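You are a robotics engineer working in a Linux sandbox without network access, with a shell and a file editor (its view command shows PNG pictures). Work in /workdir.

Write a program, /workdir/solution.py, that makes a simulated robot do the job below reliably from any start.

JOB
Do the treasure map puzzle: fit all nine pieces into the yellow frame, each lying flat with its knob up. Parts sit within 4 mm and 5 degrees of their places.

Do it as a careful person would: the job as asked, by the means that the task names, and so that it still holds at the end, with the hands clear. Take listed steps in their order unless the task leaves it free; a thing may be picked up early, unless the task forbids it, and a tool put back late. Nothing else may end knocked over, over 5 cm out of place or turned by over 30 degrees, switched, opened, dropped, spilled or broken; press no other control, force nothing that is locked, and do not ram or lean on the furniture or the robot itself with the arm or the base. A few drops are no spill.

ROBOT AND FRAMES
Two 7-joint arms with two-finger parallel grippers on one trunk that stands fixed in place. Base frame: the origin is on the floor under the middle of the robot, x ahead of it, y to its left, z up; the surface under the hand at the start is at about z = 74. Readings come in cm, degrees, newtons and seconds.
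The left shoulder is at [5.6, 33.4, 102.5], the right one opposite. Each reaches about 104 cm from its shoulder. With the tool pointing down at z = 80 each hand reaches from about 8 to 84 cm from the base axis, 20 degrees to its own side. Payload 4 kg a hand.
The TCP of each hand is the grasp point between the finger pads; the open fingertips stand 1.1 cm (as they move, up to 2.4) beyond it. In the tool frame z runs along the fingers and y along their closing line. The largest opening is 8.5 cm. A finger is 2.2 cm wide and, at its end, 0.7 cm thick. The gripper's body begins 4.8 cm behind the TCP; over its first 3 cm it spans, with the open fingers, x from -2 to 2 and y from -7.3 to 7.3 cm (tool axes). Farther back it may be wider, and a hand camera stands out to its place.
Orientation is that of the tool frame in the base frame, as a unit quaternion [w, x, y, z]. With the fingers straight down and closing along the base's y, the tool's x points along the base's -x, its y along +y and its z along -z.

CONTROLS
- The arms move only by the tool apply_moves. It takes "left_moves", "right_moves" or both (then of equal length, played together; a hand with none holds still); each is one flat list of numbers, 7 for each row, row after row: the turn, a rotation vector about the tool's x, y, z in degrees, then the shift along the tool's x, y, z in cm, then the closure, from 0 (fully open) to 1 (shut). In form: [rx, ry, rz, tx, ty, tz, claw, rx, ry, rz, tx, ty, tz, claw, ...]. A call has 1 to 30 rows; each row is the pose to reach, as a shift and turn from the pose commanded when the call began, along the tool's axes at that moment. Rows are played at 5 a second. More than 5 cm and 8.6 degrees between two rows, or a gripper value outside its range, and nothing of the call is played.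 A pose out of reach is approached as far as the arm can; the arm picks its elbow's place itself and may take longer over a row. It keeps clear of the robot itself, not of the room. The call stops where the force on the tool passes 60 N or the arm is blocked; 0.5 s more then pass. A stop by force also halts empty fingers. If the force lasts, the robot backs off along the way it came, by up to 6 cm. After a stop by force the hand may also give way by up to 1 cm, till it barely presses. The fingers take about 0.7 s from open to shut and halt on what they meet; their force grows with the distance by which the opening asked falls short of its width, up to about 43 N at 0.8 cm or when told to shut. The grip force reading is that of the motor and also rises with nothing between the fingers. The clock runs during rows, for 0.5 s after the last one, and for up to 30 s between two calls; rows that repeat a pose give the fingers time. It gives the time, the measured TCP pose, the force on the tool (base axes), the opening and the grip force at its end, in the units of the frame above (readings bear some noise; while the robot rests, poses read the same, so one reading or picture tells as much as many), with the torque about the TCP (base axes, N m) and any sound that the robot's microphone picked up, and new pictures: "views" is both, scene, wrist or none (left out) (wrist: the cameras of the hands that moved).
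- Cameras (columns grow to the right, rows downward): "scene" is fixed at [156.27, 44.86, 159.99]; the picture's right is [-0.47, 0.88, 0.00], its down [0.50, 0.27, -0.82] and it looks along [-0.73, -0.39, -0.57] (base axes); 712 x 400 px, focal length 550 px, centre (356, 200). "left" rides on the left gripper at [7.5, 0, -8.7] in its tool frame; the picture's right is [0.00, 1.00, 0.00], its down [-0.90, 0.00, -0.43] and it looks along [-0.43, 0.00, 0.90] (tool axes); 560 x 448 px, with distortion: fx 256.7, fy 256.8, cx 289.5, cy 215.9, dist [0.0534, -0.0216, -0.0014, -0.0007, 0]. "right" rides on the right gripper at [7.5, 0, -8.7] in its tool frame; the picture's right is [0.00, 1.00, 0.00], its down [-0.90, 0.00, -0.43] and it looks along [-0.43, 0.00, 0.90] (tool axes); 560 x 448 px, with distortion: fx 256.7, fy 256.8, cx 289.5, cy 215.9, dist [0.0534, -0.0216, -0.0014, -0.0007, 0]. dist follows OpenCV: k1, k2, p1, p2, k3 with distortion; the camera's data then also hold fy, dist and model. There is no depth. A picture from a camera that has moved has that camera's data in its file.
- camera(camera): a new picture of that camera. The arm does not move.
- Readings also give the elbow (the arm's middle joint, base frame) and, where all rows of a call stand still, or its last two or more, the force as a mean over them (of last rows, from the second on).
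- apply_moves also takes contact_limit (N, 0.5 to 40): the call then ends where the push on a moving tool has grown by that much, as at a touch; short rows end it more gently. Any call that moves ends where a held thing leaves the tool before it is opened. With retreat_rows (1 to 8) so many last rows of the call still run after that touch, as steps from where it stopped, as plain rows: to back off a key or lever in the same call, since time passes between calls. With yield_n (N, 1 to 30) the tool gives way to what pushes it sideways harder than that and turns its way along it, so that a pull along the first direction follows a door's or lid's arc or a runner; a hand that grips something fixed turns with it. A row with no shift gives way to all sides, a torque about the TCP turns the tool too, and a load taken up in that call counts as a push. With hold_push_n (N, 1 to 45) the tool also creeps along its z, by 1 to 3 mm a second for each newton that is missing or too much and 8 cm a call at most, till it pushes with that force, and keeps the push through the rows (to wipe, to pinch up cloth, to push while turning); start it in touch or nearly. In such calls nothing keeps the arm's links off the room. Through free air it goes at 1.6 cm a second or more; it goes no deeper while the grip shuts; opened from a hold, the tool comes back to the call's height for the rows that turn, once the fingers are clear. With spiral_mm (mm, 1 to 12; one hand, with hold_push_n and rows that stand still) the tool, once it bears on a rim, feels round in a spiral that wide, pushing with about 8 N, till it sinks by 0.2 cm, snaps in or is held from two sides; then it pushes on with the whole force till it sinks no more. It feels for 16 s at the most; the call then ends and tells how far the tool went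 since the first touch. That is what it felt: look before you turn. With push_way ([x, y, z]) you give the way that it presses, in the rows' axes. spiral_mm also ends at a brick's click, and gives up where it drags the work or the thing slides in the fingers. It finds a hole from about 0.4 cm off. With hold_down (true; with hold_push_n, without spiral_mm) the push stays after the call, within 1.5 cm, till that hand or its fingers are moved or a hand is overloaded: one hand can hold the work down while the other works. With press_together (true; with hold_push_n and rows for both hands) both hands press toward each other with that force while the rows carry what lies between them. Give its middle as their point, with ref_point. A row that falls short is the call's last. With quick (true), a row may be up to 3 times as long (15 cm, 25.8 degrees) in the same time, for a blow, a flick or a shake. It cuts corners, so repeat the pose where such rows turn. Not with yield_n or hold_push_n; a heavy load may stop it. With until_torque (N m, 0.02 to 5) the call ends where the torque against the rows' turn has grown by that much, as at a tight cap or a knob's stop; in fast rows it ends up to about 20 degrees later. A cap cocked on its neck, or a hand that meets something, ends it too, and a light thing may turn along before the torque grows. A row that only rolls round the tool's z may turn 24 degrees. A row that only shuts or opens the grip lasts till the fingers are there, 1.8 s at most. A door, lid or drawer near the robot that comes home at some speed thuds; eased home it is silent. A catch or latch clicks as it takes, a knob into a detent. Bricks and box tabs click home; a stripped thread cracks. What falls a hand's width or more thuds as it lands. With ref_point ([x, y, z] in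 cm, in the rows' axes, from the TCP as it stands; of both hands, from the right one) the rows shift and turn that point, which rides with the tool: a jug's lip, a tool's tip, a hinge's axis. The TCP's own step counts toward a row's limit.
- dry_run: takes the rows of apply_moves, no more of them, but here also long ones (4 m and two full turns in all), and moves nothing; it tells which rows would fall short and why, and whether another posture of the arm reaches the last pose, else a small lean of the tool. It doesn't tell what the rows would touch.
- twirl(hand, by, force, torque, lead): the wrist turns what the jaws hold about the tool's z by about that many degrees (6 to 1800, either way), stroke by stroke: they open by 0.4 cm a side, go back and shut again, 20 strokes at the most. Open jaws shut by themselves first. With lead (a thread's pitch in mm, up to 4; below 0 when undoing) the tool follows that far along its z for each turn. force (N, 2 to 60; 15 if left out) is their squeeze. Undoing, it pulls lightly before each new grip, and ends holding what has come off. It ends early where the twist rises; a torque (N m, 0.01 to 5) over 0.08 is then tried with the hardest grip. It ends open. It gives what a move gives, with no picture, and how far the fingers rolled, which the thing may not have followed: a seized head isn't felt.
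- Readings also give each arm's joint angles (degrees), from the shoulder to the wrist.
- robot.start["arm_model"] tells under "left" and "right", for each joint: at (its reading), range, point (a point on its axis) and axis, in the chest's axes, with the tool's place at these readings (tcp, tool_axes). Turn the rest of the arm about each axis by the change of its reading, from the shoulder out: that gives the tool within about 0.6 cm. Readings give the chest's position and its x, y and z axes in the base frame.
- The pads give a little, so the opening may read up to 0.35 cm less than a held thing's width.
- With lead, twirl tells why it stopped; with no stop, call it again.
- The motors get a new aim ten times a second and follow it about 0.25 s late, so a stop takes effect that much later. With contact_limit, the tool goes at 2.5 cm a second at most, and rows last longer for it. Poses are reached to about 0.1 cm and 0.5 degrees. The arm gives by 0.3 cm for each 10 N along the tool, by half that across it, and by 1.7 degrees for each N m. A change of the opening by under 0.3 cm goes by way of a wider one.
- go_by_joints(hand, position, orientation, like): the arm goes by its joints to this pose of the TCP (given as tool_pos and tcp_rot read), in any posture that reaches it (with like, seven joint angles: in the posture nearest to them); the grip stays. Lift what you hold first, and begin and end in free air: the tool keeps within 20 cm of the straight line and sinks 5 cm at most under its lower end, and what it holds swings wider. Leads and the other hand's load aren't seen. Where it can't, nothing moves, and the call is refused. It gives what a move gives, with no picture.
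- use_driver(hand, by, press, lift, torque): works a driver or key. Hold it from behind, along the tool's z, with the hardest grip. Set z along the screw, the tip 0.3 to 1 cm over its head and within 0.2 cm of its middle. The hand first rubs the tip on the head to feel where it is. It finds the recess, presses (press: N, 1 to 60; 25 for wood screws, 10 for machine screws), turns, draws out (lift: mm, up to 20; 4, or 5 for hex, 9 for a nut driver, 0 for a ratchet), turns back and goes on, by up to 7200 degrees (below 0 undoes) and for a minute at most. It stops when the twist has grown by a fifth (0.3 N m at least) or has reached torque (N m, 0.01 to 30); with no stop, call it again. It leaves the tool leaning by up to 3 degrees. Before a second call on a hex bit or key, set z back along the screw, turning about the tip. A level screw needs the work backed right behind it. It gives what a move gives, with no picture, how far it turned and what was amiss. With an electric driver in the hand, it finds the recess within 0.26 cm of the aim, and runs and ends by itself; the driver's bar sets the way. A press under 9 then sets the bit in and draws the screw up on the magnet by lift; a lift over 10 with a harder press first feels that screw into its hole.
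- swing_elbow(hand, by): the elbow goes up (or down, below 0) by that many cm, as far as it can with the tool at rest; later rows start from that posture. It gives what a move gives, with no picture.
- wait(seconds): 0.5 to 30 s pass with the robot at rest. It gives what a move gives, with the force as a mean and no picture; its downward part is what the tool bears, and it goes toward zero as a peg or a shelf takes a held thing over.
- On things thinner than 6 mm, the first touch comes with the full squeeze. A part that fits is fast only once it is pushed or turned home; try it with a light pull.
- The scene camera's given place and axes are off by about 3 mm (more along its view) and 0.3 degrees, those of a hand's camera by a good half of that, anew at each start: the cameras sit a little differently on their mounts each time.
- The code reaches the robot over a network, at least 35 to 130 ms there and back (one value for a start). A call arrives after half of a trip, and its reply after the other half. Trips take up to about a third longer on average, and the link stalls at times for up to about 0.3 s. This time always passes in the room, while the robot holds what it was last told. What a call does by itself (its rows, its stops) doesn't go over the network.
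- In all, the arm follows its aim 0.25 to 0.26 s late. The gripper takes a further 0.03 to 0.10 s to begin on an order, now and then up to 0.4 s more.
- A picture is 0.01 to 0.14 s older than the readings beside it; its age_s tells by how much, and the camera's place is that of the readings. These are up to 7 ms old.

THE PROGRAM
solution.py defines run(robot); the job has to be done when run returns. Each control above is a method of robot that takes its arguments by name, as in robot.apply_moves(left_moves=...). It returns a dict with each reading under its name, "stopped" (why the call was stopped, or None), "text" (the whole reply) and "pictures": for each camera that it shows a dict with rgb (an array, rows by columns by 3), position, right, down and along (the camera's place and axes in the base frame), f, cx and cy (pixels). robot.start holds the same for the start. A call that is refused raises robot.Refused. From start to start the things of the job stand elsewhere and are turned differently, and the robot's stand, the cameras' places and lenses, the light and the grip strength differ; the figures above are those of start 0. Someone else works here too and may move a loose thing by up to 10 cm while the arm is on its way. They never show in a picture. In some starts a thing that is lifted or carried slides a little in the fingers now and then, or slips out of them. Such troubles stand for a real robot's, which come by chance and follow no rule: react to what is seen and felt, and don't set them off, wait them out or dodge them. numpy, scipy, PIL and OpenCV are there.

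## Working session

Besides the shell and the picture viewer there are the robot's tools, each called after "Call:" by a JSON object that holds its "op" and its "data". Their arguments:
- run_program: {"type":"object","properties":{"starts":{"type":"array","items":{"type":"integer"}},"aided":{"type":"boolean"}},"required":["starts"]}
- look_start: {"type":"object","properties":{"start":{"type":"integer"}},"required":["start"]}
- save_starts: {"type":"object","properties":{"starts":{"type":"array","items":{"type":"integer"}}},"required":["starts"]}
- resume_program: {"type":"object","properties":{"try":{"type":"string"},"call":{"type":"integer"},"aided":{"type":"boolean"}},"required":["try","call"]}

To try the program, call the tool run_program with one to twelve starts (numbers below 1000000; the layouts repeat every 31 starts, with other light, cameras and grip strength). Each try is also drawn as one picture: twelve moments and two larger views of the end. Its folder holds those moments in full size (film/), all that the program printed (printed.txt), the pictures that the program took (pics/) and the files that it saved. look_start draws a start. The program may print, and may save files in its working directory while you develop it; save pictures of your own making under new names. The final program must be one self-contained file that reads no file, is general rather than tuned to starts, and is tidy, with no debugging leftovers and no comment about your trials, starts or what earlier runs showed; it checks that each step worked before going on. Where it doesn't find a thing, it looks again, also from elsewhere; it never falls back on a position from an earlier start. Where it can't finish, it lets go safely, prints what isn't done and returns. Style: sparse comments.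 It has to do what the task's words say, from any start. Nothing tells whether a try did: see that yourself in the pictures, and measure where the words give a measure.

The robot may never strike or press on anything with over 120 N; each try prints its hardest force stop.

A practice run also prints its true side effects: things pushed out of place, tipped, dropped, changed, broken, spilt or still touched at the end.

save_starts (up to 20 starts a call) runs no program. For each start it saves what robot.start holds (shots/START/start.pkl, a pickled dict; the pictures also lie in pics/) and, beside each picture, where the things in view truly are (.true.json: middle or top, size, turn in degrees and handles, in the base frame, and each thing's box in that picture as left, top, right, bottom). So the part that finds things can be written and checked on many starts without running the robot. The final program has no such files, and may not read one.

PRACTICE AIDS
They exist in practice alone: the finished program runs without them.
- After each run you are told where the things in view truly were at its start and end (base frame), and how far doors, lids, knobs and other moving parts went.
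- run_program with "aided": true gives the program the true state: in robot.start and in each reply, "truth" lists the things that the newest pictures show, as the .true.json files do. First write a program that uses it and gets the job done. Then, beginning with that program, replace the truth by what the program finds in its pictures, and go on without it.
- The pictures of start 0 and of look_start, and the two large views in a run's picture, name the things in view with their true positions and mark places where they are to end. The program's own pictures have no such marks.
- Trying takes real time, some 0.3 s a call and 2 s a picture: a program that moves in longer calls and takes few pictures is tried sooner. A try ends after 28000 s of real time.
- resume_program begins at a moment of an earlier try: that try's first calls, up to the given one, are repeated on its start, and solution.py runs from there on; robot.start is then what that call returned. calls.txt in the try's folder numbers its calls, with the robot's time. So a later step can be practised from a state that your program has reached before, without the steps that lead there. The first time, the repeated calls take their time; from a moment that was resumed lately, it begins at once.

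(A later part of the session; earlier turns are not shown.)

Call:
{"op": "run_program", "data": {"starts": [14,0,26], "aided": true}}

```text
start 14: the program ran to its end; ended at 315 s after 125 calls; force stops 0; side effects: none; picture: runs/008_start14/film.png
truly, at the start (base frame, cm): puzzle frame middle [54.7, -13.5, 74.7], turned -89.0 degrees; puzzle piece middle [52.9, -43.6, 76.0], turned 0.0 degrees; puzzle piece middle [63.3, 7.0, 76.0], turned -127.0 degrees; puzzle piece middle [53.0, 7.3, 76.0], turned 88.0 degrees; puzzle piece middle [51.9, -35.7, 76.0], turned -113.0 degrees; puzzle piece middle [51.1, -51.5, 76.0], turned -88.0 degrees; puzzle piece middle [63.2, 17.0, 76.0], turned 48.0 degrees; puzzle piece middle [61.8, -33.3, 76.0], turned -11.0 degrees; puzzle piece middle [64.0, 27.5, 76.0], turned 129.0 degrees; puzzle piece middle [53.9, 17.7, 76.0], turned -152.0 degrees; puzzle tray middle [58.4, 17.2, 74.7], turned -92.0 degrees; spare puzzle tray middle [57.4, -41.6, 74.7], turned -90.0 degrees; sponge middle [77.0, 25.0, 75.6]; tumbler middle [78.0, 0.0, 78.6], turned -90.0 degrees; clear game tray middle [84.0, -23.5, 75.3], turned -85.0 degrees
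truly, at the end (base frame, cm): puzzle frame middle [54.7, -13.5, 74.7], turned -89.0 degrees; puzzle piece middle [50.1, -7.9, 75.9], turned -89.0 degrees; puzzle piece middle [50.6, -13.4, 75.9], turned -89.0 degrees; puzzle piece middle [50.1, -19.2, 75.9], turned -90.0 degrees; puzzle piece middle [54.7, -7.4, 75.9], turned -90.0 degrees; puzzle piece middle [54.4, -13.5, 75.9], turned -89.0 degrees; puzzle piece middle [54.6, -19.6, 75.9], turned -90.0 degrees; puzzle piece middle [59.3, -7.8, 75.9], turned -89.0 degrees; puzzle piece middle [58.7, -13.4, 75.9], turned -90.0 degrees; puzzle piece middle [59.3, -19.0, 75.9], turned -89.0 degrees; spare puzzle tray middle [57.4, -41.6, 74.7], turned -90.0 degrees
truly, parts that move: game box lid turns from 0 (shut) to 150 (open) degrees: -0 at the start, -0 to -0 on the way, -0 at the end
 104.0, -18.3, 33.2, 101.3]
[118 300s]    frame True q 0.42 0.44 (54.74 -13.49 75.40 y-89.3 s0.0) TRUE(54.70 -13.50 75.40 y-89.0 s0.0) tilt 0
[118 300s]    sight q 0.67 0.69 moved [-0.06  0.07  0.    0.04 -0.02  0.02] free [ 0.03  1.97 -0.92] to slot [-0.37 -0.07  3.8  -0.1   0.11  0.46] (49.64 -7.45 79.12 y-88.8 s0.1) TRUE(49.76 -7.57 79.17 y-89.0 s0.0) tilt 0
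[119 302s]    frame True q 0.55 0.56 (54.73 -13.48 75.40 y-89.3 s0.0) TRUE(54.70 -13.50 75.40 y-89.0 s0.0) tilt 0
[119 302s]    sight q 0.72 0.74 moved [-0.    0.    0.    0.01 -0.01  0.03] free [-0.02  1.06 -0.4 ] to slot [-0.14 -0.07  0.97 -0.14 -0.05 -0.03] (49.87 -7.44 76.29 y-89.4 s0.1) TRUE(49.96 -7.57 76.27 y-89.0 s0.0) tilt 0
[120 304s]    lower touched True tips 75.62 F [0.4, -0.9, 0.5] err [-0.06 -0.03 -0.01 -0.05 -0.08  0.1 ]
[122 307s]    lower touched True tips 75.43 F [-0.2, -0.8, 1.6]
[123 308s]    frame True q 0.71 0.72 (54.71 -13.50 75.40 y-89.1 s0.0) TRUE(54.70 -13.50 75.40 y-89.0 s0.0) tilt 0
[123 308s]    sits 0 True q 0.77 [ 0.01  0.   -0.   -0.3 ] (49.98 -7.41 75.32 y-89.4 s0.0) TRUE(50.06 -7.47 75.27 y-89.0 s0.0) tilt 0
[124 311s]    frame True q 0.86 0.86 (54.73 -13.46 75.40 y-89.2 s0.0) TRUE(54.70 -13.50 75.40 y-89.0 s0.0) tilt 0
[124 311s]    sits 2 True q 0.87 [-0.   -0.11 -0.   -0.14] (49.95 -19.60 75.32 y-89.3 s0.0) TRUE(49.99 -19.61 75.27 y-90.0 s0.0) tilt 0
[124 311s]    sits 3 True q 0.91 [ 0.02  0.03 -0.   -0.27] (54.70 -7.11 75.32 y-89.5 s0.0) TRUE(54.71 -7.22 75.27 y-90.0 s0.0) tilt 0
[124 311s]    sits 0 True q 0.86 [ 0.01  0.02 -0.    0.1 ] (50.00 -7.34 75.32 y-89.1 s0.0) TRUE(50.06 -7.47 75.27 y-89.0 s0.0) tilt 0
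[124 311s]    sits 7 True q 0.87 [ 0.06 -0.07  0.   -0.32] (59.27 -13.38 75.32 y-89.5 s0.0) TRUE(59.16 -13.42 75.27 y-90.0 s0.0) tilt 0
[124 311s]    sits 4 True q 0.89 [ 0.02 -0.07  0.    0.34] (54.56 -13.47 75.32 y-88.9 s0.0) TRUE(54.48 -13.52 75.27 y-89.0 s0.0) tilt 0
[124 311s]    sits 1 True q 0.86 [ 0.   -0.05 -0.   -0.15] (50.06 -13.33 75.32 y-89.4 s0.0) TRUE(50.14 -13.37 75.27 y-89.0 s0.0) tilt 0
[124 311s]    sits 8 True q 0.77 [ 0.1  -0.09 -0.    0.36] (59.53 -19.44 75.32 y-88.8 s0.0) TRUE(59.39 -19.44 75.27 y-89.0 s0.0) tilt 0
[124 311s]    sits 5 True q 0.80 [ 0.05 -0.11 -0.   -0.43] (54.63 -19.73 75.32 y-89.6 s0.0) TRUE(54.60 -19.71 75.27 y-90.0 s0.0) tilt 0
[124 311s]    sits 6 True q 0.90 [0.09 0.05 0.   0.11] (59.47 -7.37 75.32 y-89.1 s0.0) TRUE(59.42 -7.45 75.27 y-89.0 s0.0) tilt 0
All nine pieces are fitted.
[125 315s] real 258 cpu 16

start 0: the program ran to its end; ended at 377 s after 144 calls; force stops 0; side effects: none; picture: runs/008_start0/film.png
truly, at the start (base frame, cm): puzzle frame middle [66.3, -5.9, 74.7], turned 7.0 degrees; puzzle piece middle [62.2, -38.8, 76.0], turned 3.0 degrees; puzzle piece middle [72.4, 14.8, 76.0], turned -132.0 degrees; puzzle piece middle [62.2, 15.9, 76.0], turned 83.0 degrees; puzzle piece middle [65.2, -29.4, 76.0], turned -117.0 degrees; puzzle piece middle [72.1, -47.4, 76.0], turned 94.0 degrees; puzzle piece middle [73.1, 24.7, 76.0], turned 43.0 degrees; puzzle piece middle [61.8, -49.7, 76.0], turned 179.0 degrees; puzzle piece middle [66.9, 34.6, 76.0], turned -96.0 degrees; puzzle piece middle [63.8, 26.1, 76.0], turned -157.0 degrees; puzzle tray middle [68.3, 25.3, 74.7], turned -97.0 degrees; spare puzzle tray middle [66.8, -38.0, 74.7], turned -87.0 degrees
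truly, at the end (base frame, cm): puzzle frame middle [66.2, -5.8, 74.7], turned 7.0 degrees; puzzle piece middle [61.0, -11.0, 75.9], turned 6.0 degrees; puzzle piece middle [66.5, -10.0, 75.9], turned 7.0 degrees; puzzle piece middle [72.2, -9.8, 75.9], turned 7.0 degrees; puzzle piece middle [60.1, -6.5, 75.9], turned 7.0 degrees; puzzle piece middle [66.1, -6.1, 75.9], turned 7.0 degrees; puzzle piece middle [72.1, -5.3, 75.9], turned 7.0 degrees; puzzle piece middle [60.1, -1.9, 75.9], turned 7.0 degrees; puzzle piece middle [65.6, -1.8, 75.9], turned 7.0 degrees; puzzle piece middle [71.1, -0.7, 75.9], turned 7.0 degrees; spare puzzle tray middle [66.8, -38.0, 74.7], turned -87.0 degrees
truly, parts that move: game box lid turns from 0 (shut) to 150 (open) degrees: -0 at the start, -0 to -0 on the way, -0 at the end
8.7, 18.9, 65.9, 4.2, 58.8, -98.0]
[134 349s]    frame True q 0.80 0.80 (66.12 -5.55 75.40 y6.8 s0.0) TRUE(66.20 -5.80 75.40 y7.0 s0.0) tilt 0
[134 349s]    sight q 0.70 0.77 moved [-0.22  0.16 -0.   -0.01 -0.   -0.37] free [-0.07 -0.78 -1.12] to slot [-0.16  0.3   3.87 -0.22  0.04 -0.4 ] (66.28 -9.92 79.19 y6.4 s0.2) TRUE(66.32 -10.16 79.17 y7.0 s0.0) tilt 0
[135 352s]    frame True q 0.77 0.77 (66.09 -5.52 75.40 y6.6 s0.0) TRUE(66.20 -5.80 75.40 y7.0 s0.0) tilt 0
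[135 352s]    sight q 0.78 0.79 moved [ 0.    0.02 -0.    0.   -0.   -0.  ] free [-0.04 -1.25 -0.83] to slot [-0.12  0.06  1.04 -0.22  0.04 -0.25] (66.28 -10.13 76.36 y6.4 s0.2) TRUE(66.42 -10.36 76.37 y7.0 s0.0) tilt 0
[136 353s]    lower touched True tips 76.15 F [-0.2, 0.3, 0.0] err [ 0.    0.09  0.54 -0.22  0.04 -0.25]
[137 356s]    WIGGLE 0.12 [ 0.06 -0.06 -0.03  0.22 -0.19  0.35]
[139 359s]    lower touched True tips 75.42 F [-0.1, 0.6, 1.1]
[140 360s]    frame True q 0.78 0.77 (66.10 -5.57 75.40 y6.7 s0.0) TRUE(66.20 -5.80 75.40 y7.0 s0.0) tilt 0
[140 360s]    sits 1 True q 0.83 [ 0.   -0.06 -0.    0.04] (66.42 -10.30 75.32 y6.8 s0.0) TRUE(66.52 -10.46 75.27 y7.0 s0.0) tilt 0
[143 372s]    frame True q 0.71 0.71 (66.19 -5.80 75.40 y6.6 s0.0) TRUE(66.20 -5.80 75.40 y7.0 s0.0) tilt 0
[143 372s]    sits 2 True q 0.87 [ 0.12 -0.06 -0.    0.43] (72.80 -10.00 75.32 y7.1 s0.0) TRUE(72.62 -9.86 75.27 y7.0 s0.0) tilt 0
[143 372s]    sits 3 True q 0.90 [-0.09 -0.05 -0.   -0.22] (59.81 -6.55 75.32 y6.4 s0.0) TRUE(59.92 -6.51 75.27 y7.0 s0.0) tilt 0
[143 372s]    sits 0 True q 0.83 [-0.08 -0.09 -0.   -0.39] (60.52 -11.23 75.32 y6.2 s0.0) TRUE(60.57 -11.08 75.27 y6.0 s0.0) tilt 0
[143 372s]    sits 7 True q 0.89 [ 0.01  0.05 -0.    0.02] (65.59 -1.32 75.32 y6.6 s0.0) TRUE(65.57 -1.34 75.27 y7.0 s0.0) tilt 0
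[143 372s]    sits 4 True q 0.88 [ 0.02 -0.03  0.    0.56] (66.16 -6.03 75.32 y7.2 s0.0) TRUE(66.11 -6.02 75.27 y7.0 s0.0) tilt 0
[143 372s]    sits 1 True q 0.85 [ 0.07 -0.12 -0.    0.17] (66.56 -10.59 75.32 y6.8 s0.0) TRUE(66.52 -10.46 75.27 y7.0 s0.0) tilt 0
[143 372s]    sits 8 True q 0.90 [ 0.05  0.01 -0.    0.02] (71.62 -0.53 75.32 y6.7 s0.0) TRUE(71.53 -0.56 75.27 y7.0 s0.0) tilt 0
[143 372s]    sits 5 True q 0.90 [ 0.07 -0.03 -0.    0.06] (72.40 -5.37 75.32 y6.7 s0.0) TRUE(72.21 -5.28 75.27 y7.0 s0.0) tilt 0
[143 372s]    sits 6 True q 0.91 [-0.04  0.01 -0.   -0.08] (59.66 -1.78 75.32 y6.6 s0.0) TRUE(59.74 -1.82 75.27 y7.0 s0.0) tilt 0
All nine pieces are fitted.
[144 377s] real 321 cpu 19

start 26: the program ran to its end; ended at 408 s after 161 calls; force stops 0; side effects: none; picture: runs/008_start26/film.png
truly, at the start (base frame, cm): puzzle frame middle [71.2, -11.5, 74.7], turned -95.0 degrees; puzzle piece middle [73.9, -52.5, 76.0], turned -86.0 degrees; puzzle piece middle [77.7, 8.9, 76.0], turned -120.0 degrees; puzzle piece middle [67.5, 7.9, 76.0], turned 95.0 degrees; puzzle piece middle [65.7, -30.0, 76.0], turned -10.0 degrees; puzzle piece middle [76.4, -43.9, 76.0], turned 178.0 degrees; puzzle piece middle [76.4, 18.7, 76.0], turned 55.0 degrees; puzzle piece middle [64.5, -40.3, 76.0], turned -90.0 degrees; puzzle piece middle [72.6, 29.9, 76.0], turned -3.0 degrees; puzzle piece middle [67.0, 18.3, 76.0], turned -145.0 degrees; puzzle tray middle [71.6, 18.4, 74.7], turned -85.0 degrees; spare puzzle tray middle [71.5, -41.8, 74.7], turned -92.0 degrees
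truly, at the end (base frame, cm): puzzle frame middle [71.3, -11.5, 74.7], turned -95.0 degrees; puzzle piece middle [67.3, -5.5, 75.9], turned -95.0 degrees; puzzle piece middle [67.2, -11.0, 75.9], turned -95.0 degrees; puzzle piece middle [66.1, -16.7, 75.9], turned -95.0 degrees; puzzle piece middle [72.0, -5.5, 75.9], turned -95.0 degrees; puzzle piece middle [71.1, -11.5, 75.9], turned -96.0 degrees; puzzle piece middle [70.5, -17.6, 75.9], turned -95.0 degrees; puzzle piece middle [76.4, -6.4, 75.9], turned -95.0 degrees; puzzle piece middle [75.4, -11.8, 75.9], turned -95.0 degrees; puzzle piece middle [75.4, -17.5, 75.9], turned -95.0 degrees; spare puzzle tray middle [71.5, -41.8, 74.7], turned -92.0 degrees
truly, parts that move: game box lid turns from 0 (shut) to 150 (open) degrees: -0 at the start, -0 to -0 on the way, -0 at the end
1.60 75.40 y-95.0 s0.0) TRUE(71.30 -11.50 75.40 y-95.0 s0.0) tilt 0
[150 377s]    sight q 0.20 0.67 moved [-0.22 -0.01 -0.6  -2.39  2.07  4.81] free [-0.6  -2.39  2.07] to slot [-0.14  0.28  3.13 -2.4   2.18  4.87] (70.37 -17.43 78.45 y-90.1 s3.2) TRUE(70.50 -17.41 78.47 y-90.0 s0.0) tilt 2
[151 379s]    frame True q 0.74 0.74 (71.26 -11.60 75.40 y-95.0 s0.0) TRUE(71.30 -11.50 75.40 y-95.0 s0.0) tilt 0
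[151 379s]    sight q 0.66 0.81 moved [-0.02 -0.02 -0.01 -0.01  0.01  0.22] free [-0.18  1.61 -0.62] to slot [ 0.05 -0.03  1.07 -0.33 -0.    0.3 ] (70.54 -17.74 76.39 y-94.7 s0.3) TRUE(70.70 -17.71 76.37 y-94.0 s0.0) tilt 3
[152 380s]    lower touched True tips 76.93 F [-1.3, 0.4, 0.5] err [ 0.09  0.02  0.68 -0.31  0.11  0.3 ]
[153 384s]    WIGGLE 0.12 [-0.12 -0.02  0.13  0.13 -0.09 -0.19]
[155 387s]    lower touched True tips 75.53 F [-0.6, -0.2, 0.5]
[156 388s]    frame True q 0.79 0.78 (71.30 -11.59 75.40 y-95.0 s0.0) TRUE(71.30 -11.50 75.40 y-95.0 s0.0) tilt 0
[156 388s]    sits 5 True q 0.74 [-0.09 -0.08 -0.   -0.03] (70.43 -17.79 75.32 y-95.0 s0.0) TRUE(70.49 -17.71 75.27 y-95.0 s0.0) tilt 0
[160 403s]    frame True q 0.79 0.79 (71.33 -11.51 75.40 y-95.2 s0.0) TRUE(71.30 -11.50 75.40 y-95.0 s0.0) tilt 0
[160 403s]    sits 2 True q 0.88 [-0.03 -0.08 -0.   -0.15] (65.92 -17.09 75.32 y-95.3 s0.0) TRUE(65.96 -17.10 75.27 y-95.0 s0.0) tilt 0
[160 403s]    sits 3 True q 0.91 [ 0.09  0.05 -0.   -0.24] (72.02 -5.16 75.32 y-95.4 s0.0) TRUE(72.03 -5.32 75.27 y-95.0 s0.0) tilt 0
[160 403s]    sits 0 True q 0.88 [-0.01  0.05 -0.    0.19] (67.24 -4.90 75.32 y-95.0 s0.0) TRUE(67.31 -5.07 75.27 y-95.0 s0.0) tilt 0
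[160 403s]    sits 7 True q 0.87 [ 0.1  -0.04  0.    0.06] (75.90 -11.86 75.32 y-95.1 s0.0) TRUE(75.85 -11.86 75.27 y-95.0 s0.0) tilt 0
[160 403s]    sits 4 True q 0.87 [ 0.05 -0.03  0.   -0.31] (71.20 -11.45 75.32 y-95.5 s0.0) TRUE(71.18 -11.53 75.27 y-96.0 s0.0) tilt 0
[160 403s]    sits 1 True q 0.83 [ 0.01  0.01 -0.    0.23] (66.71 -10.84 75.32 y-94.9 s0.0) TRUE(66.74 -10.92 75.27 y-95.0 s0.0) tilt 0
[160 403s]    sits 8 True q 0.77 [ 0.11 -0.09  0.    0.28] (75.50 -17.95 75.32 y-94.9 s0.0) TRUE(75.44 -17.95 75.27 y-95.0 s0.0) tilt 0
[160 403s]    sits 5 True q 0.73 [-0.02 -0.12 -0.   -0.14] (70.51 -17.74 75.32 y-95.3 s0.0) TRUE(70.49 -17.71 75.27 y-95.0 s0.0) tilt 0
[160 403s]    sits 6 True q 0.92 [ 0.12  0.01  0.   -0.1 ] (76.70 -5.97 75.32 y-95.3 s0.0) TRUE(76.55 -6.07 75.27 y-95.0 s0.0) tilt 0
All nine pieces are fitted.
[161 408s] real 358 cpu 23
```

```bash
cd /workdir && ls runs && cut -c1-250 runs/008_start26/printed.txt | grep -v '    frame True' | head -150
```

```text
003_start5
004_start0
005_start14
006_start14
007_start14
008_start0
008_start14
008_start26
[4 12s] spot_frame True [0.87, 0.54, 0.09, 0.07] (71.14 -11.74 75.40 y-95.5 s0.0) TRUE(71.20 -11.50 75.40 y-95.0 s0.0) tilt 0
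[7 21s] mount right [-0.2  -0.05  0.03  0.09 -0.07 -0.03]
[8 25s] recognise r 20 [ 71.14 -41.74  75.4 ] 3:0.94 6:0.94 0:0.89 4:0.84 4:0.46 2:0.45 8:0.44
[8 25s]       3 (65.47 -29.81 75.42 y-10.2 s0.0) TRUE(65.52 -29.96 75.37 y-10.0 s0.0) tilt 0
[8 25s]       6 (64.64 -39.87 75.42 y-90.2 s0.0) TRUE(64.62 -39.96 75.37 y-90.0 s0.0) tilt 0
[8 25s]       0 (73.87 -52.14 75.41 y-86.0 s0.0) TRUE(73.84 -52.07 75.37 y-86.0 s0.0) tilt 0
[8 25s]       4 (76.42 -43.94 75.48 y178.4 s0.0) TRUE(76.38 -43.98 75.37 y178.0 s0.0) tilt 0
[13 45s] mount left [ 0.11 -0.02 -0.15  0.11  0.06  0.02]
[14 49s] recognise r 20 [71.14 18.26 75.4 ] 2:0.92 8:0.92 5:0.90 1:0.87 7:0.86 7:0.60 6:0.48
[14 49s]       8 (66.70 17.87 75.37 y-145.2 s0.0) TRUE(66.68 17.98 75.37 y-145.0 s0.0) tilt 0
[14 49s]       5 (76.59 18.71 75.46 y54.7 s0.0) TRUE(76.46 18.80 75.37 y55.0 s0.0) tilt 0
[14 49s]       1 (77.38 8.93 75.46 y-120.3 s0.0) TRUE(77.32 9.16 75.37 y-120.0 s0.0) tilt 0
[14 49s]       7 (72.67 30.31 75.53 y-3.6 s0.0) TRUE(72.65 30.36 75.37 y-3.0 s0.0) tilt 0
[16 61s] recognise r 20 [ 71.14 -11.74  75.4 ] 2:0.91 3:0.90 8:0.62 4:0.36 6:0.36 3:0.36 0:0.35
[16 61s]       2 (67.54 8.64 75.49 y94.6 s0.0) TRUE(67.57 8.32 75.37 y95.0 s0.0) tilt 0
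[16 61s]       3 (65.40 -30.10 75.41 y-9.9 s0.0) TRUE(65.52 -29.96 75.37 y-10.0 s0.0) tilt 0
[16 61s] == PIECE 4 right cost 0.1 tilt 20 twist -23 36 stretch 62 60 goal (70.98 -11.60 75.32 y-95.4 s0.0)
[17 68s] recognise r 1.6 [ 76.42 -43.94  75.48] 4:0.84 6:0.33
[17 68s]       4 (76.32 -43.91 75.62 y178.7 s0.0) TRUE(76.38 -43.98 75.37 y178.0 s0.0) tilt 0
[18 73s]    lower touched True tips 75.54 F [-0.9, 0.1, 0.9]
[20 75s]    picked w 1.21 (76.30 -43.89 75.40 y178.6 s0.0) grip err [ 0.01 -0.05 -0.03  0.01  0.02 -0.02] j [-0.2, 56.8, 9.7, 68.6, 1.4, 37.0, -28.2]
Setback: the piece of row 2, column 2 cannot be made out in the fingers
[24 87s]    lower touched True tips 75.63 F [0.0, 0.1, 0.6] err [  5.32 -32.3   -0.01  -0.05  -0.   -85.75]
[26 90s] == PIECE 4 right cost 0.9 tilt 20 twist 2 62 stretch 60 64 goal (70.98 -11.60 75.32 y-95.4 s0.0)
[27 92s] recognise r 1.6 [ 76.3  -43.89  75.4 ] 4:0.81 0:0.32
[27 92s]       4 (76.18 -43.87 75.56 y167.0 s0.0) TRUE(76.26 -43.88 75.37 y167.0 s0.0) tilt 0
[28 96s]    lower touched True tips 75.52 F [0.2, 0.7, 1.0]
[30 98s]    picked w 1.19 (76.15 -43.87 75.40 y166.8 s0.0) grip err [ 0.   -0.04  0.01 -0.17 -0.27 -0.32] j [-5.0, 55.5, 4.3, 71.5, 1.0, 33.2, -12.4]
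[32 104s]    sight q 0.66 0.69 moved [ 0.05 -0.    0.    0.   -0.01 -0.13] free [ 0.15 -0.94 -0.76] to slot [ 0.11 -0.3   3.68  0.11  0.29 -0.26] (71.11 -11.74 79.00 y-95.7 s0.3) TRUE(71.08 -11.73 79.07 y-96.0 s0.0) tilt 0
[33 106s]    sight q 0.67 0.78 moved [ 0.   -0.02  0.   -0.01  0.   -0.08] free [ 0.04 -2.16  0.03] to slot [ 0.02  0.09  1.05 -0.13 -0.13  0.26] (71.02 -11.36 76.37 y-95.2 s0.2) TRUE(70.98 -11.33 76.37 y-95.0 s0.0) tilt 1
[34 108s]    lower touched True tips 75.64 F [-0.5, 0.5, 0.1] err [ 0.04  0.03 -0.04 -0.13 -0.13  0.26]
[36 111s]    lower touched True tips 75.41 F [-0.8, -0.4, 0.4]
[37 112s]    sits 4 True q 0.69 [-0.02  0.05  0.    0.48] (70.96 -11.41 75.32 y-95.0 s0.0) TRUE(70.98 -11.33 75.27 y-95.0 s0.0) tilt 0
[37 112s] == PIECE 3 right cost 0.3 tilt 20 twist 67 -39 stretch 57 64 goal (71.79 -5.26 75.32 y-95.5 s0.0)
[38 115s] recognise r 1.6 [ 65.4  -30.1   75.41] 3:0.78 3:0.35
[38 115s]       3 (65.48 -30.00 75.48 y-10.2 s0.0) TRUE(65.52 -29.96 75.37 y-10.0 s0.0) tilt 0
[39 119s]    lower touched True tips 75.52 F [-0.3, -0.8, -0.3]
[41 122s]    picked w 1.14 (65.48 -30.01 75.40 y-10.2 s0.0) grip err [ 0.05  0.05 -0.01  0.13  0.04 -0.31] j [-25.5, 56.9, -33.8, 80.2, 12.1, 43.4, 67.7]
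[43 127s]    sight q 0.72 0.68 moved [-0.09 -0.01  0.   -0.    0.   -0.12] free [ 0.12  0.25 -0.03] to slot [ 0.07 -0.04  3.61  0.04  0.11 -0.02] (71.82 -5.29 78.93 y-95.6 s0.1) TRUE(71.93 -5.32 78.97 y-95.0 s0.0) tilt 0
[44 129s]    sight q 0.72 0.73 moved [ 0.03  0.02 -0.    0.   -0.   -0.02] free [ 0.01 -0.1   0.42] to slot [ 0.09  0.1   0.95  0.04  0.1  -0.07] (71.84 -5.16 76.27 y-95.6 s0.1) TRUE(71.93 -5.22 76.27 y-95.0 s0.0) tilt 0
[45 131s]    lower touched True tips 76.15 F [-0.3, -0.7, -0.2] err [ 0.07  0.07  0.49  0.04  0.1  -0.07]
[46 134s]    WIGGLE 0.12 [ 0.03 -0.04 -0.04 -0.04 -0.46 -0.06]
[48 137s]    lower touched True tips 75.43 F [-0.6, -1.1, 0.4]
[49 138s]    sits 3 True q 0.75 [ 0.01 -0.05 -0.    0.33] (71.74 -5.30 75.32 y-95.2 s0.0) TRUE(71.83 -5.32 75.27 y-95.0 s0.0) tilt 0
[49 138s] == PIECE 1 right cost 1.4 tilt 25 twist -1 35 stretch 70 54 goal (66.46 -10.86 75.32 y-95.5 s0.0)
[50 142s] recognise r 1.6 [77.38  8.93 75.46] 1:0.68 5:0.38
[50 142s]       1 (77.24 9.15 75.46 y-120.2 s0.0) TRUE(77.32 9.16 75.37 y-120.0 s0.0) tilt 0
[51 146s]    lower touched True tips 75.51 F [-0.7, 0.1, 0.2]
[53 148s]    picked w 1.19 (77.23 9.15 75.40 y-120.2 s0.0) grip err [-0.02 -0.01 -0.02 -0.06  0.09  0.38] j [30.9, 69.4, 1.0, 40.7, -0.9, 45.0, -0.2]
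[55 152s]    sight q 0.67 0.76 moved [-0.03  0.02 -0.   -0.01  0.   -0.57] free [-0.04 -2.65  2.86] to slot [-0.2  -0.01  3.66  0.2   0.01 -0.53] (66.34 -10.87 78.98 y-96.0 s0.2) TRUE(66.45 -10.81 78.97 y-96.0 s0.0) tilt 1
[56 155s]    sight q 0.70 0.73 moved [ 0.01  0.   -0.   -0.01 -0.   -0.16] free [-0.03 -1.65  1.65] to slot [-0.04  0.09  0.99  0.22 -0.04 -0.15] (66.52 -10.77 76.31 y-95.6 s0.2) TRUE(66.54 -10.72 76.37 y-95.0 s0.0) tilt 1
[57 156s]    lower touched True tips 75.62 F [-1.1, -0.4, 0.7] err [ 0.07  0.02 -0.03  0.27 -0.14 -0.16]
[59 159s]    lower touched True tips 75.43 F [-0.7, -0.5, 1.0]
[60 160s]    sits 1 True q 0.66 [ 0.12 -0.   -0.   -0.26] (66.66 -10.84 75.32 y-95.7 s0.0) TRUE(66.64 -10.82 75.27 y-95.0 s0.0) tilt 0
[60 160s] == PIECE 7 left cost 3.5 tilt 25 twist 55 -8 stretch 60 70 goal (75.63 -11.86 75.32 y-95.5 s0.0)
[62 170s] recognise r 1.6 [72.67 30.31 75.53] 7:0.85 7:0.58
[62 170s]       7 (72.58 30.20 75.60 y-3.5 s0.0) TRUE(72.65 30.36 75.37 y-3.0 s0.0) tilt 0
[63 174s]    lower touched True tips 75.53 F [0.1, 0.2, 0.6]
[65 177s]    picked w 1.19 (72.56 30.19 75.40 y-3.6 s0.0) grip err [-0.09 -0.02  0.    0.21 -0.43  0.1 ] j [26.3, 57.5, 25.8, 73.9, 2.0, 40.1, -66.9]
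[67 182s]    sight q 0.76 0.75 moved [ 0.1  -0.1   0.    0.   -0.01  0.31] free [ 0.1   1.08 -1.66] to slot [ 0.05  0.    3.67 -0.3  -0.04  0.33] (75.59 -11.94 78.99 y-95.2 s0.3) TRUE(75.65 -11.86 79.07 y-95.0 s0.0) tilt 0
[68 184s]    sight q 0.79 0.81 moved [ 0.02 -0.02  0.    0.01 -0.02 -0.05] free [ 0.08 -0.06 -2.91] to slot [ 0.01 -0.12  1.02  0.13 -0.1  -0.06] (75.56 -12.05 76.34 y-95.5 s0.2) TRUE(75.65 -11.97 76.37 y-96.0 s0.0) tilt 0
[69 186s]    lower touched True tips 75.64 F [-0.5, -0.1, 2.0] err [ 0.   -0.11 -0.03 -0.02 -0.19 -0.11]
[71 189s]    lower touched True tips 75.40 F [0.0, -0.1, 0.5]
[72 190s]    sits 7 True q 0.81 [ 0.04 -0.12 -0.    0.27] (75.59 -12.06 75.32 y-95.3 s0.0) TRUE(75.65 -11.96 75.27 y-95.0 s0.0) tilt 0
[72 190s] == PIECE 0 right cost 2.0 tilt 20 twist 20 -31 stretch 61 58 goal (67.05 -5.00 75.32 y-95.6 s0.0)
[75 203s] recognise r 1.6 [ 73.87 -52.14  75.41] 0:0.63 6:0.42
[75 203s]       0 (73.74 -52.05 75.40 y-86.3 s0.0) TRUE(73.84 -52.07 75.37 y-86.0 s0.0) tilt 0
[76 206s]    lower touched True tips 75.52 F [0.3, 0.4, 1.1]
[78 209s]    picked w 1.22 (73.73 -52.01 75.40 y-86.3 s0.0) grip err [-0.06  0.01  0.09  0.14 -0.05  0.18] j [-22.0, 55.7, -5.3, 71.2, -6.3, 34.9, 28.1]
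[80 214s] STOP stopped in row 13 (right hand): the held thing left the tool; the commanded pose is now the measured one
Setback: the piece slipped out of the fingers
[82 217s] recognise r 20 [ 68.21 -18.9   75.4 ] 0:0.87 5:0.40 2:0.38 2:0.37 6:0.37 6:0.35 5:0.35
[82 217s]       0 (70.96 -32.62 75.35 y-87.0 s0.0) TRUE(70.95 -32.47 75.37 y-87.0 s0.0) tilt 0
[82 217s] == PIECE 6 right cost 0.3 tilt 20 twist 31 -2 stretch 50 65 goal (76.38 -6.10 75.32 y-95.6 s0.0)
[83 223s] recognise r 1.6 [ 64.64 -39.87  75.42] 6:0.85 2:0.45
[83 223s]       6 (64.60 -39.92 75.43 y-90.6 s0.0) TRUE(64.72 -39.96 75.37 y-90.0 s0.0) tilt 0
[84 226s]    lower touched True tips 75.52 F [-0.9, 0.1, 0.3]
[86 229s]    picked w 1.21 (64.60 -39.93 75.40 y-90.6 s0.0) grip err [ 0.01 -0.05  0.01  0.   -0.28 -0.13] j [-22.3, 46.6, -13.8, 95.6, -6.1, 22.6, 43.7]
[88 234s]    sight q 0.75 0.83 moved [ 0.08 -0.03 -0.   -0.01 -0.01  0.29] free [-0.11 -0.4   0.38] to slot [ 0.05 -0.13  3.39 -0.28 -0.12  0.05] (76.42 -6.18 78.71 y-95.4 s0.3) TRUE(76.45 -6.17 78.67 y-95.0 s0.0) tilt 0
[89 236s]    sight q 0.82 0.84 moved [ 0.01  0.01 -0.   -0.   -0.01  0.1 ] free [-0.05 -0.54  0.02] to slot [ 0.15  0.06  0.93 -0.28 -0.13  0.25] (76.55 -6.02 76.25 y-95.2 s0.3) TRUE(76.65 -5.97 76.27 y-95.0 s0.0) tilt 0
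[90 238s]    lower touched True tips 76.12 F [-1.3, -0.1, -0.5] err [ 0.04 -0.02  0.43 -0.26 -0.1   0.12]
[91 241s]    WIGGLE 0.12 [ 0.1  -0.05 -0.05  0.    0.42 -0.51]
[93 244s]    lower touched True tips 75.41 F [-0.8, 0.0, 1.5]
[94 245s]    sits 6 True q 0.82 [-0.01 -0.06 -0.   -0.04] (76.47 -6.11 75.32 y-95.7 s0.0) TRUE(76.55 -6.07 75.27 y-95.0 s0.0) tilt 0
[94 245s] == PIECE 8 right cost 1.1 tilt 25 twist -26 52 stretch 68 64 goal (75.17 -17.92 75.32 y-95.7 s0.0)
[95 249s] recognise r 1.6 [66.7  17.87 75.37] 8:0.88 8:0.42
[95 249s]       8 (66.64 18.01 75.34 y-145.6 s0.0) TRUE(66.68 17.98 75.37 y-145.0 s0.0) tilt 0
[96 253s]    lower touched True tips 75.52 F [0.0, 0.2, 0.7]
[98 255s]    picked w 1.16 (66.65 18.01 75.40 y-145.6 s0.0) grip err [-0.07 -0.09  0.01 -0.25 -0.05  0.  ] j [50.7, 66.2, 15.4, 49.2, -1.0, 44.1, -32.0]
[100 260s]    sight q 0.10 0.78 moved [ 0.12 -0.08 -0.39 -0.76 -1.26 -5.22] free [-0.39 -0.76 -1.26] to slot [-0.2  -0.33  3.28 -0.73 -1.32 -5.41] (74.98 -18.17 78.60 y-101.1 s1.5) TRUE(75.00 -18.05 78.57 y-101.0 s0.0) tilt 1
[101 262s]    sight q 0.74 0.77 moved [-0.02 -0.   -0.   -0.01 -0.   -0.42] free [-0.07  0.39  0.03] to slot [ 0.06  0.12  0.99 -0.06  0.19 -0.77] (75.27 -17.75 76.31 y-96.4 s0.2) TRUE(75.34 -17.65 76.27 y-96.0 s0.0) tilt 2
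[102 264s]    lower touched True tips 76.75 F [-1.0, -0.3, 1.0] err [ 0.13  0.04  0.68 -0.05  0.24 -0.27]
[103 267s]    WIGGLE 0.12 [ 0.02  0.01  0.09 -0.16 -0.31  0.03]
[105 270s]    lower touched True tips 75.47 F [-0.4, -0.4, 0.4]
[106 272s]    sits 8 True q 0.76 [-0.    0.03 -0.   -0.42] (75.27 -17.76 75.32 y-95.8 s0.0) TRUE(75.24 -17.75 75.27 y-96.0 s0.0) tilt 0
[106 272s] == PIECE 0 right cost 1.3 tilt 20 twist 78 45 stretch 64 61 goal (67.19 -4.84 75.32 y-95.4 s0.0)
[107 275s] recognise r 1.6 [ 70.96 -32.62  75.35] 0:0.80 0:0.28
[107 275s]       0 (70.93 -32.49 75.46 y-87.1 s0.0) TRUE(70.95 -32.47 75.37 y-87.0 s0.0) tilt 0
[108 278s]    lower touched True tips 75.52 F [0.7, -0.5, 1.9]
[110 281s]    picked w 1.16 (70.92 -32.50 75.40 y-87.1 s0.0) grip err [ 0.02 -0.03  0.04 -0.05  0.27 -0.14] j [-22.0, 64.0, -30.7, 59.7, 8.7, 58.7, 81.1]
[112 285s]    sight q 0.56 0.77 moved [ 0.02 -0.08  0.05 -3.09  0.97  0.72] free [ 0.05 -3.09  0.97] to slot [-0.13  0.04  3.61 -3.18  0.88  0.62] (67.14 -4.90 78.93 y-94.8 s3.3) TRUE(67.11 -4.87 78.87 y-96.0 s0.0) tilt 0
[113 288s]    sight q 0.74 0.76 moved [-0.02  0.01  0.    0.01  0.01 -0.01] free [-0.02  1.48  0.25] to slot [ 0.09  0.06  1.03 -0.29  0.03 -0.49] (67.33 -4.90 76.35 y-95.7 s0.3) TRUE(67.32 -4.97 76.27 y-97.0 s0.0) tilt 3
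[114 289s]    lower touched True tips 76.21 F [1.4, 0.6, 0.1] err [ 0.04  0.09  0.59 -0.29  0.03 -0.49]
[115 293s]    WIGGLE 0.12 [ 0.07 -0.01  0.06 -0.08  0.03  0.53]
[117 295s]    lower touched True tips 75.43 F [0.3, -0.1, 0.5]
[118 297s]    sits 0 True q 0.77 [-0.04 -0.05  0.   -0.38] (67.22 -5.02 75.32 y-95.6 s0.0) TRUE(67.21 -4.97 75.27 y-96.0 s0.0) tilt 0
[118 297s] == PIECE 2 right cost 3.1 tilt 20 twist 61 -111 stretch 70 67 goal (65.94 -17.04 75.32 y-95.2 s0.0)
[119 300s] recognise r 1.6 [67.54  8.64 75.49] 2:0.84 5:0.43
[119 300s]       2 (67.57 8.32 75.36 y94.8 s0.0) TRUE(67.57 8.32 75.37 y95.0 s0.0) tilt 0
[120 303s]    lower touched True tips 75.51 F [0.1, -0.6, 0.7]
[122 306s]    picked w 1.21 (67.57 8.33 75.40 y94.7 s0.0) grip err [-0.03  0.06  0.02  0.32 -0.08 -0.03] j [17.9, 72.3, -29.3, 37.9, 9.8, 64.7, 65.4]
[125 315s]    sight q 0.79 0.93 moved [-0.04  0.11  0.   -0.    0.   -0.05] free [-0.07  1.51 -0.59] to slot [-0.13 -0.14  3.64 -0.08 -0.04  0.13] (65.84 -17.02 78.96 y-95.2 s0.1) TRUE(65.86 -17.20 78.97 y-95.0 s0.0) tilt 0
[126 318s]    sight q 0.65 0.86 moved [ 0.01 -0.01 -0.13  1.61 -0.18 -0.24] free [-0.13  1.61 -0.18] to slot [ 0.04  0.03  1.    1.53 -0.22 -0.19] (66.02 -16.86 76.32 y-95.4 s1.5) TRUE(66.06 -17.00 76.47 y-95.0 s0.0) tilt 0
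[128 320s]    lower touched True tips 76.25 F [-0.7, 0.3, -0.1] err [ 0.04  0.02  0.46 -0.04 -0.07 -0.2 ]
[129 324s]    WIGGLE 0.12 [ 0.02 -0.05 -0.12  0.04 -0.25  0.16]
[131 326s]    lower touched True tips 75.44 F [-0.7, 0.1, 0.5]
[132 328s]    sits 2 True q 0.67 [-0.02  0.06 -0.    0.22] (66.03 -16.92 75.32 y-94.9 s0.0) TRUE(66.06 -17.00 75.27 y-95.0 s0.0) tilt 0
[134 337s] == PIECE 5 left cost 4.5 tilt 20 twist -59 77 stretch 68 65 goal (67.44 8.53 75.40 y180.0 s0.0)
[135 341s] recognise r 1.6 [76.59 18.71 75.46] 5:0.89
[135 341s]       5 (76.53 18.78 75.54 y54.9 s0.0) TRUE(76.46 18.80 75.37 y55.0 s0.0) tilt 0
[136 345s]    lower touched True tips 75.51 F [-0.4, 0.3, 0.8]
[138 347s]    picked w 1.21 (76.52 18.79 75.40 y55.0 s0.0) grip err [-0.    0.02 -0.02  0.41 -0.08  0.3 ] j [-6.6, 67.9, -28.9, 48.9, 10.2, 57.9, 61.7]
[141 356s]    lower touched True tips 75.73 F [0.7, -0.1, -0.3] err [ -3.28  26.22   0.08  -0.19  -0.06 -84.73]
[143 359s] == PIECE 5 left cost 2.2 tilt 25 twist -79 23 stretch 65 70 goal (70.64 -17.58 75.32 y-95.2 s0.0)
[145 366s] recognise r 1.6 [67.44  8.53 75.4 ] 5:0.76
[145 366s]       5 (67.30 8.50 75.45 y-179.7 s0.0) TRUE(67.29 8.60 75.37 y180.0 s0.0) tilt 0
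[146 369s]    lower touched True tips 75.54 F [-0.1, 0.0, 0.1]
[148 372s]    picked w 1.16 (67.31 8.51 75.40 y-179.7 s0.0) grip err [ 0.01 -0.05 -0.01 -0.26 -0.1   0.21] j [-6.6, 69.6, -44.1, 56.4, 17.8, 61.0, 79.3]
[150 377s]    sight q 0.20 0.67 moved [-0.22 -0.01 -0.6  -2.39  2.07  4.81] free [-0.6  -2.39  2.07] to slot [-0.14  0.28  3.13 -2.4   2.18  4.87] (70.37 -17.43 78.45 y-90.1 s3.2) TRUE(70.50 -17.41 78.47 y-90.0 s0.0) tilt 2
[151 379s]    sight q 0.66 0.81 moved [-0.02 -0.02 -0.01 -0.01  0.01  0.22] free [-0.18  1.61 -0.62] to slot [ 0.05 -0.03  1.07 -0.33 -0.    0.3 ] (70.54 -17.74 76.39 y-94.7 s0.3) TRUE(70.70 -17.71 76.37 y-94.0 s0.0) tilt 3
[152 380s]    lower touched True tips 76.93 F [-1.3, 0.4, 0.5] err [ 0.09  0.02  0.68 -0.31  0.11  0.3 ]
[153 384s]    WIGGLE 0.12 [-0.12 -0.02  0.13  0.13 -0.09 -0.19]
[155 387s]    lower touched True tips 75.53 F [-0.6, -0.2, 0.5]
[156 388s]    sits 5 True q 0.74 [-0.09 -0.08 -0.   -0.03] (70.43 -17.79 75.32 y-95.0 s0.0) TRUE(70.49 -17.71 75.27 y-95.0 s0.0) tilt 0
[160 403s]    sits 2 True q 0.88 [-0.03 -0.08 -0.   -0.15] (65.92 -17.09 75.32 y-95.3 s0.0) TRUE(65.96 -17.10 75.27 y-95.0 s0.0) tilt 0
[160 403s]    sits 3 True q 0.91 [ 0.09  0.05 -0.   -0.24] (72.02 -5.16 75.32 y-95.4 s0.0) TRUE(72.03 -5.32 75.27 y-95.0 s0.0) tilt 0
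[160 403s]    sits 0 True q 0.88 [-0.01  0.05 -0.    0.19] (67.24 -4.90 75.32 y-95.0 s0.0) TRUE(67.31 -5.07 75.27 y-95.0 s0.0) tilt 0
[160 403s]    sits 7 True q 0.87 [ 0.1  -0.04  0.    0.06] (75.90 -11.86 75.32 y-95.1 s0.0) TRUE(75.85 -11.86 75.27 y-95.0 s0.0) tilt 0
[160 403s]    sits 4 True q 0.87 [ 0.05 -0.03  0.   -0.31] (71.20 -11.45 75.32 y-95.5 s0.0) TRUE(71.18 -11.53 75.27 y-96.0 s0.0) tilt 0
[160 403s]    sits 1 True q 0.83 [ 0.01  0.01 -0.    0.23] (66.71 -10.84 75.32 y-94.9 s0.0) TRUE(66.74 -10.92 75.27 y-95.0 s0.0) tilt 0
[160 403s]    sits 8 True q 0.77 [ 0.11 -0.09  0.    0.28] (75.50 -17.95 75.32 y-94.9 s0.0) TRUE(75.44 -17.95 75.27 y-95.0 s0.0) tilt 0
[160 403s]    sits 5 True q 0.73 [-0.02 -0.12 -0.   -0.14] (70.51 -17.74 75.32 y-95.3 s0.0) TRUE(70.49 -17.71 75.27 y-95.0 s0.0) tilt 0
[160 403s]    sits 6 True q 0.92 [ 0.12  0.01  0.   -0.1 ] (76.70 -5.97 75.32 y-95.3 s0.0) TRUE(76.55 -6.07 75.27 y-95.0 s0.0) tilt 0
All nine pieces are fitted.
[161 408s] real 358 cpu 23
```

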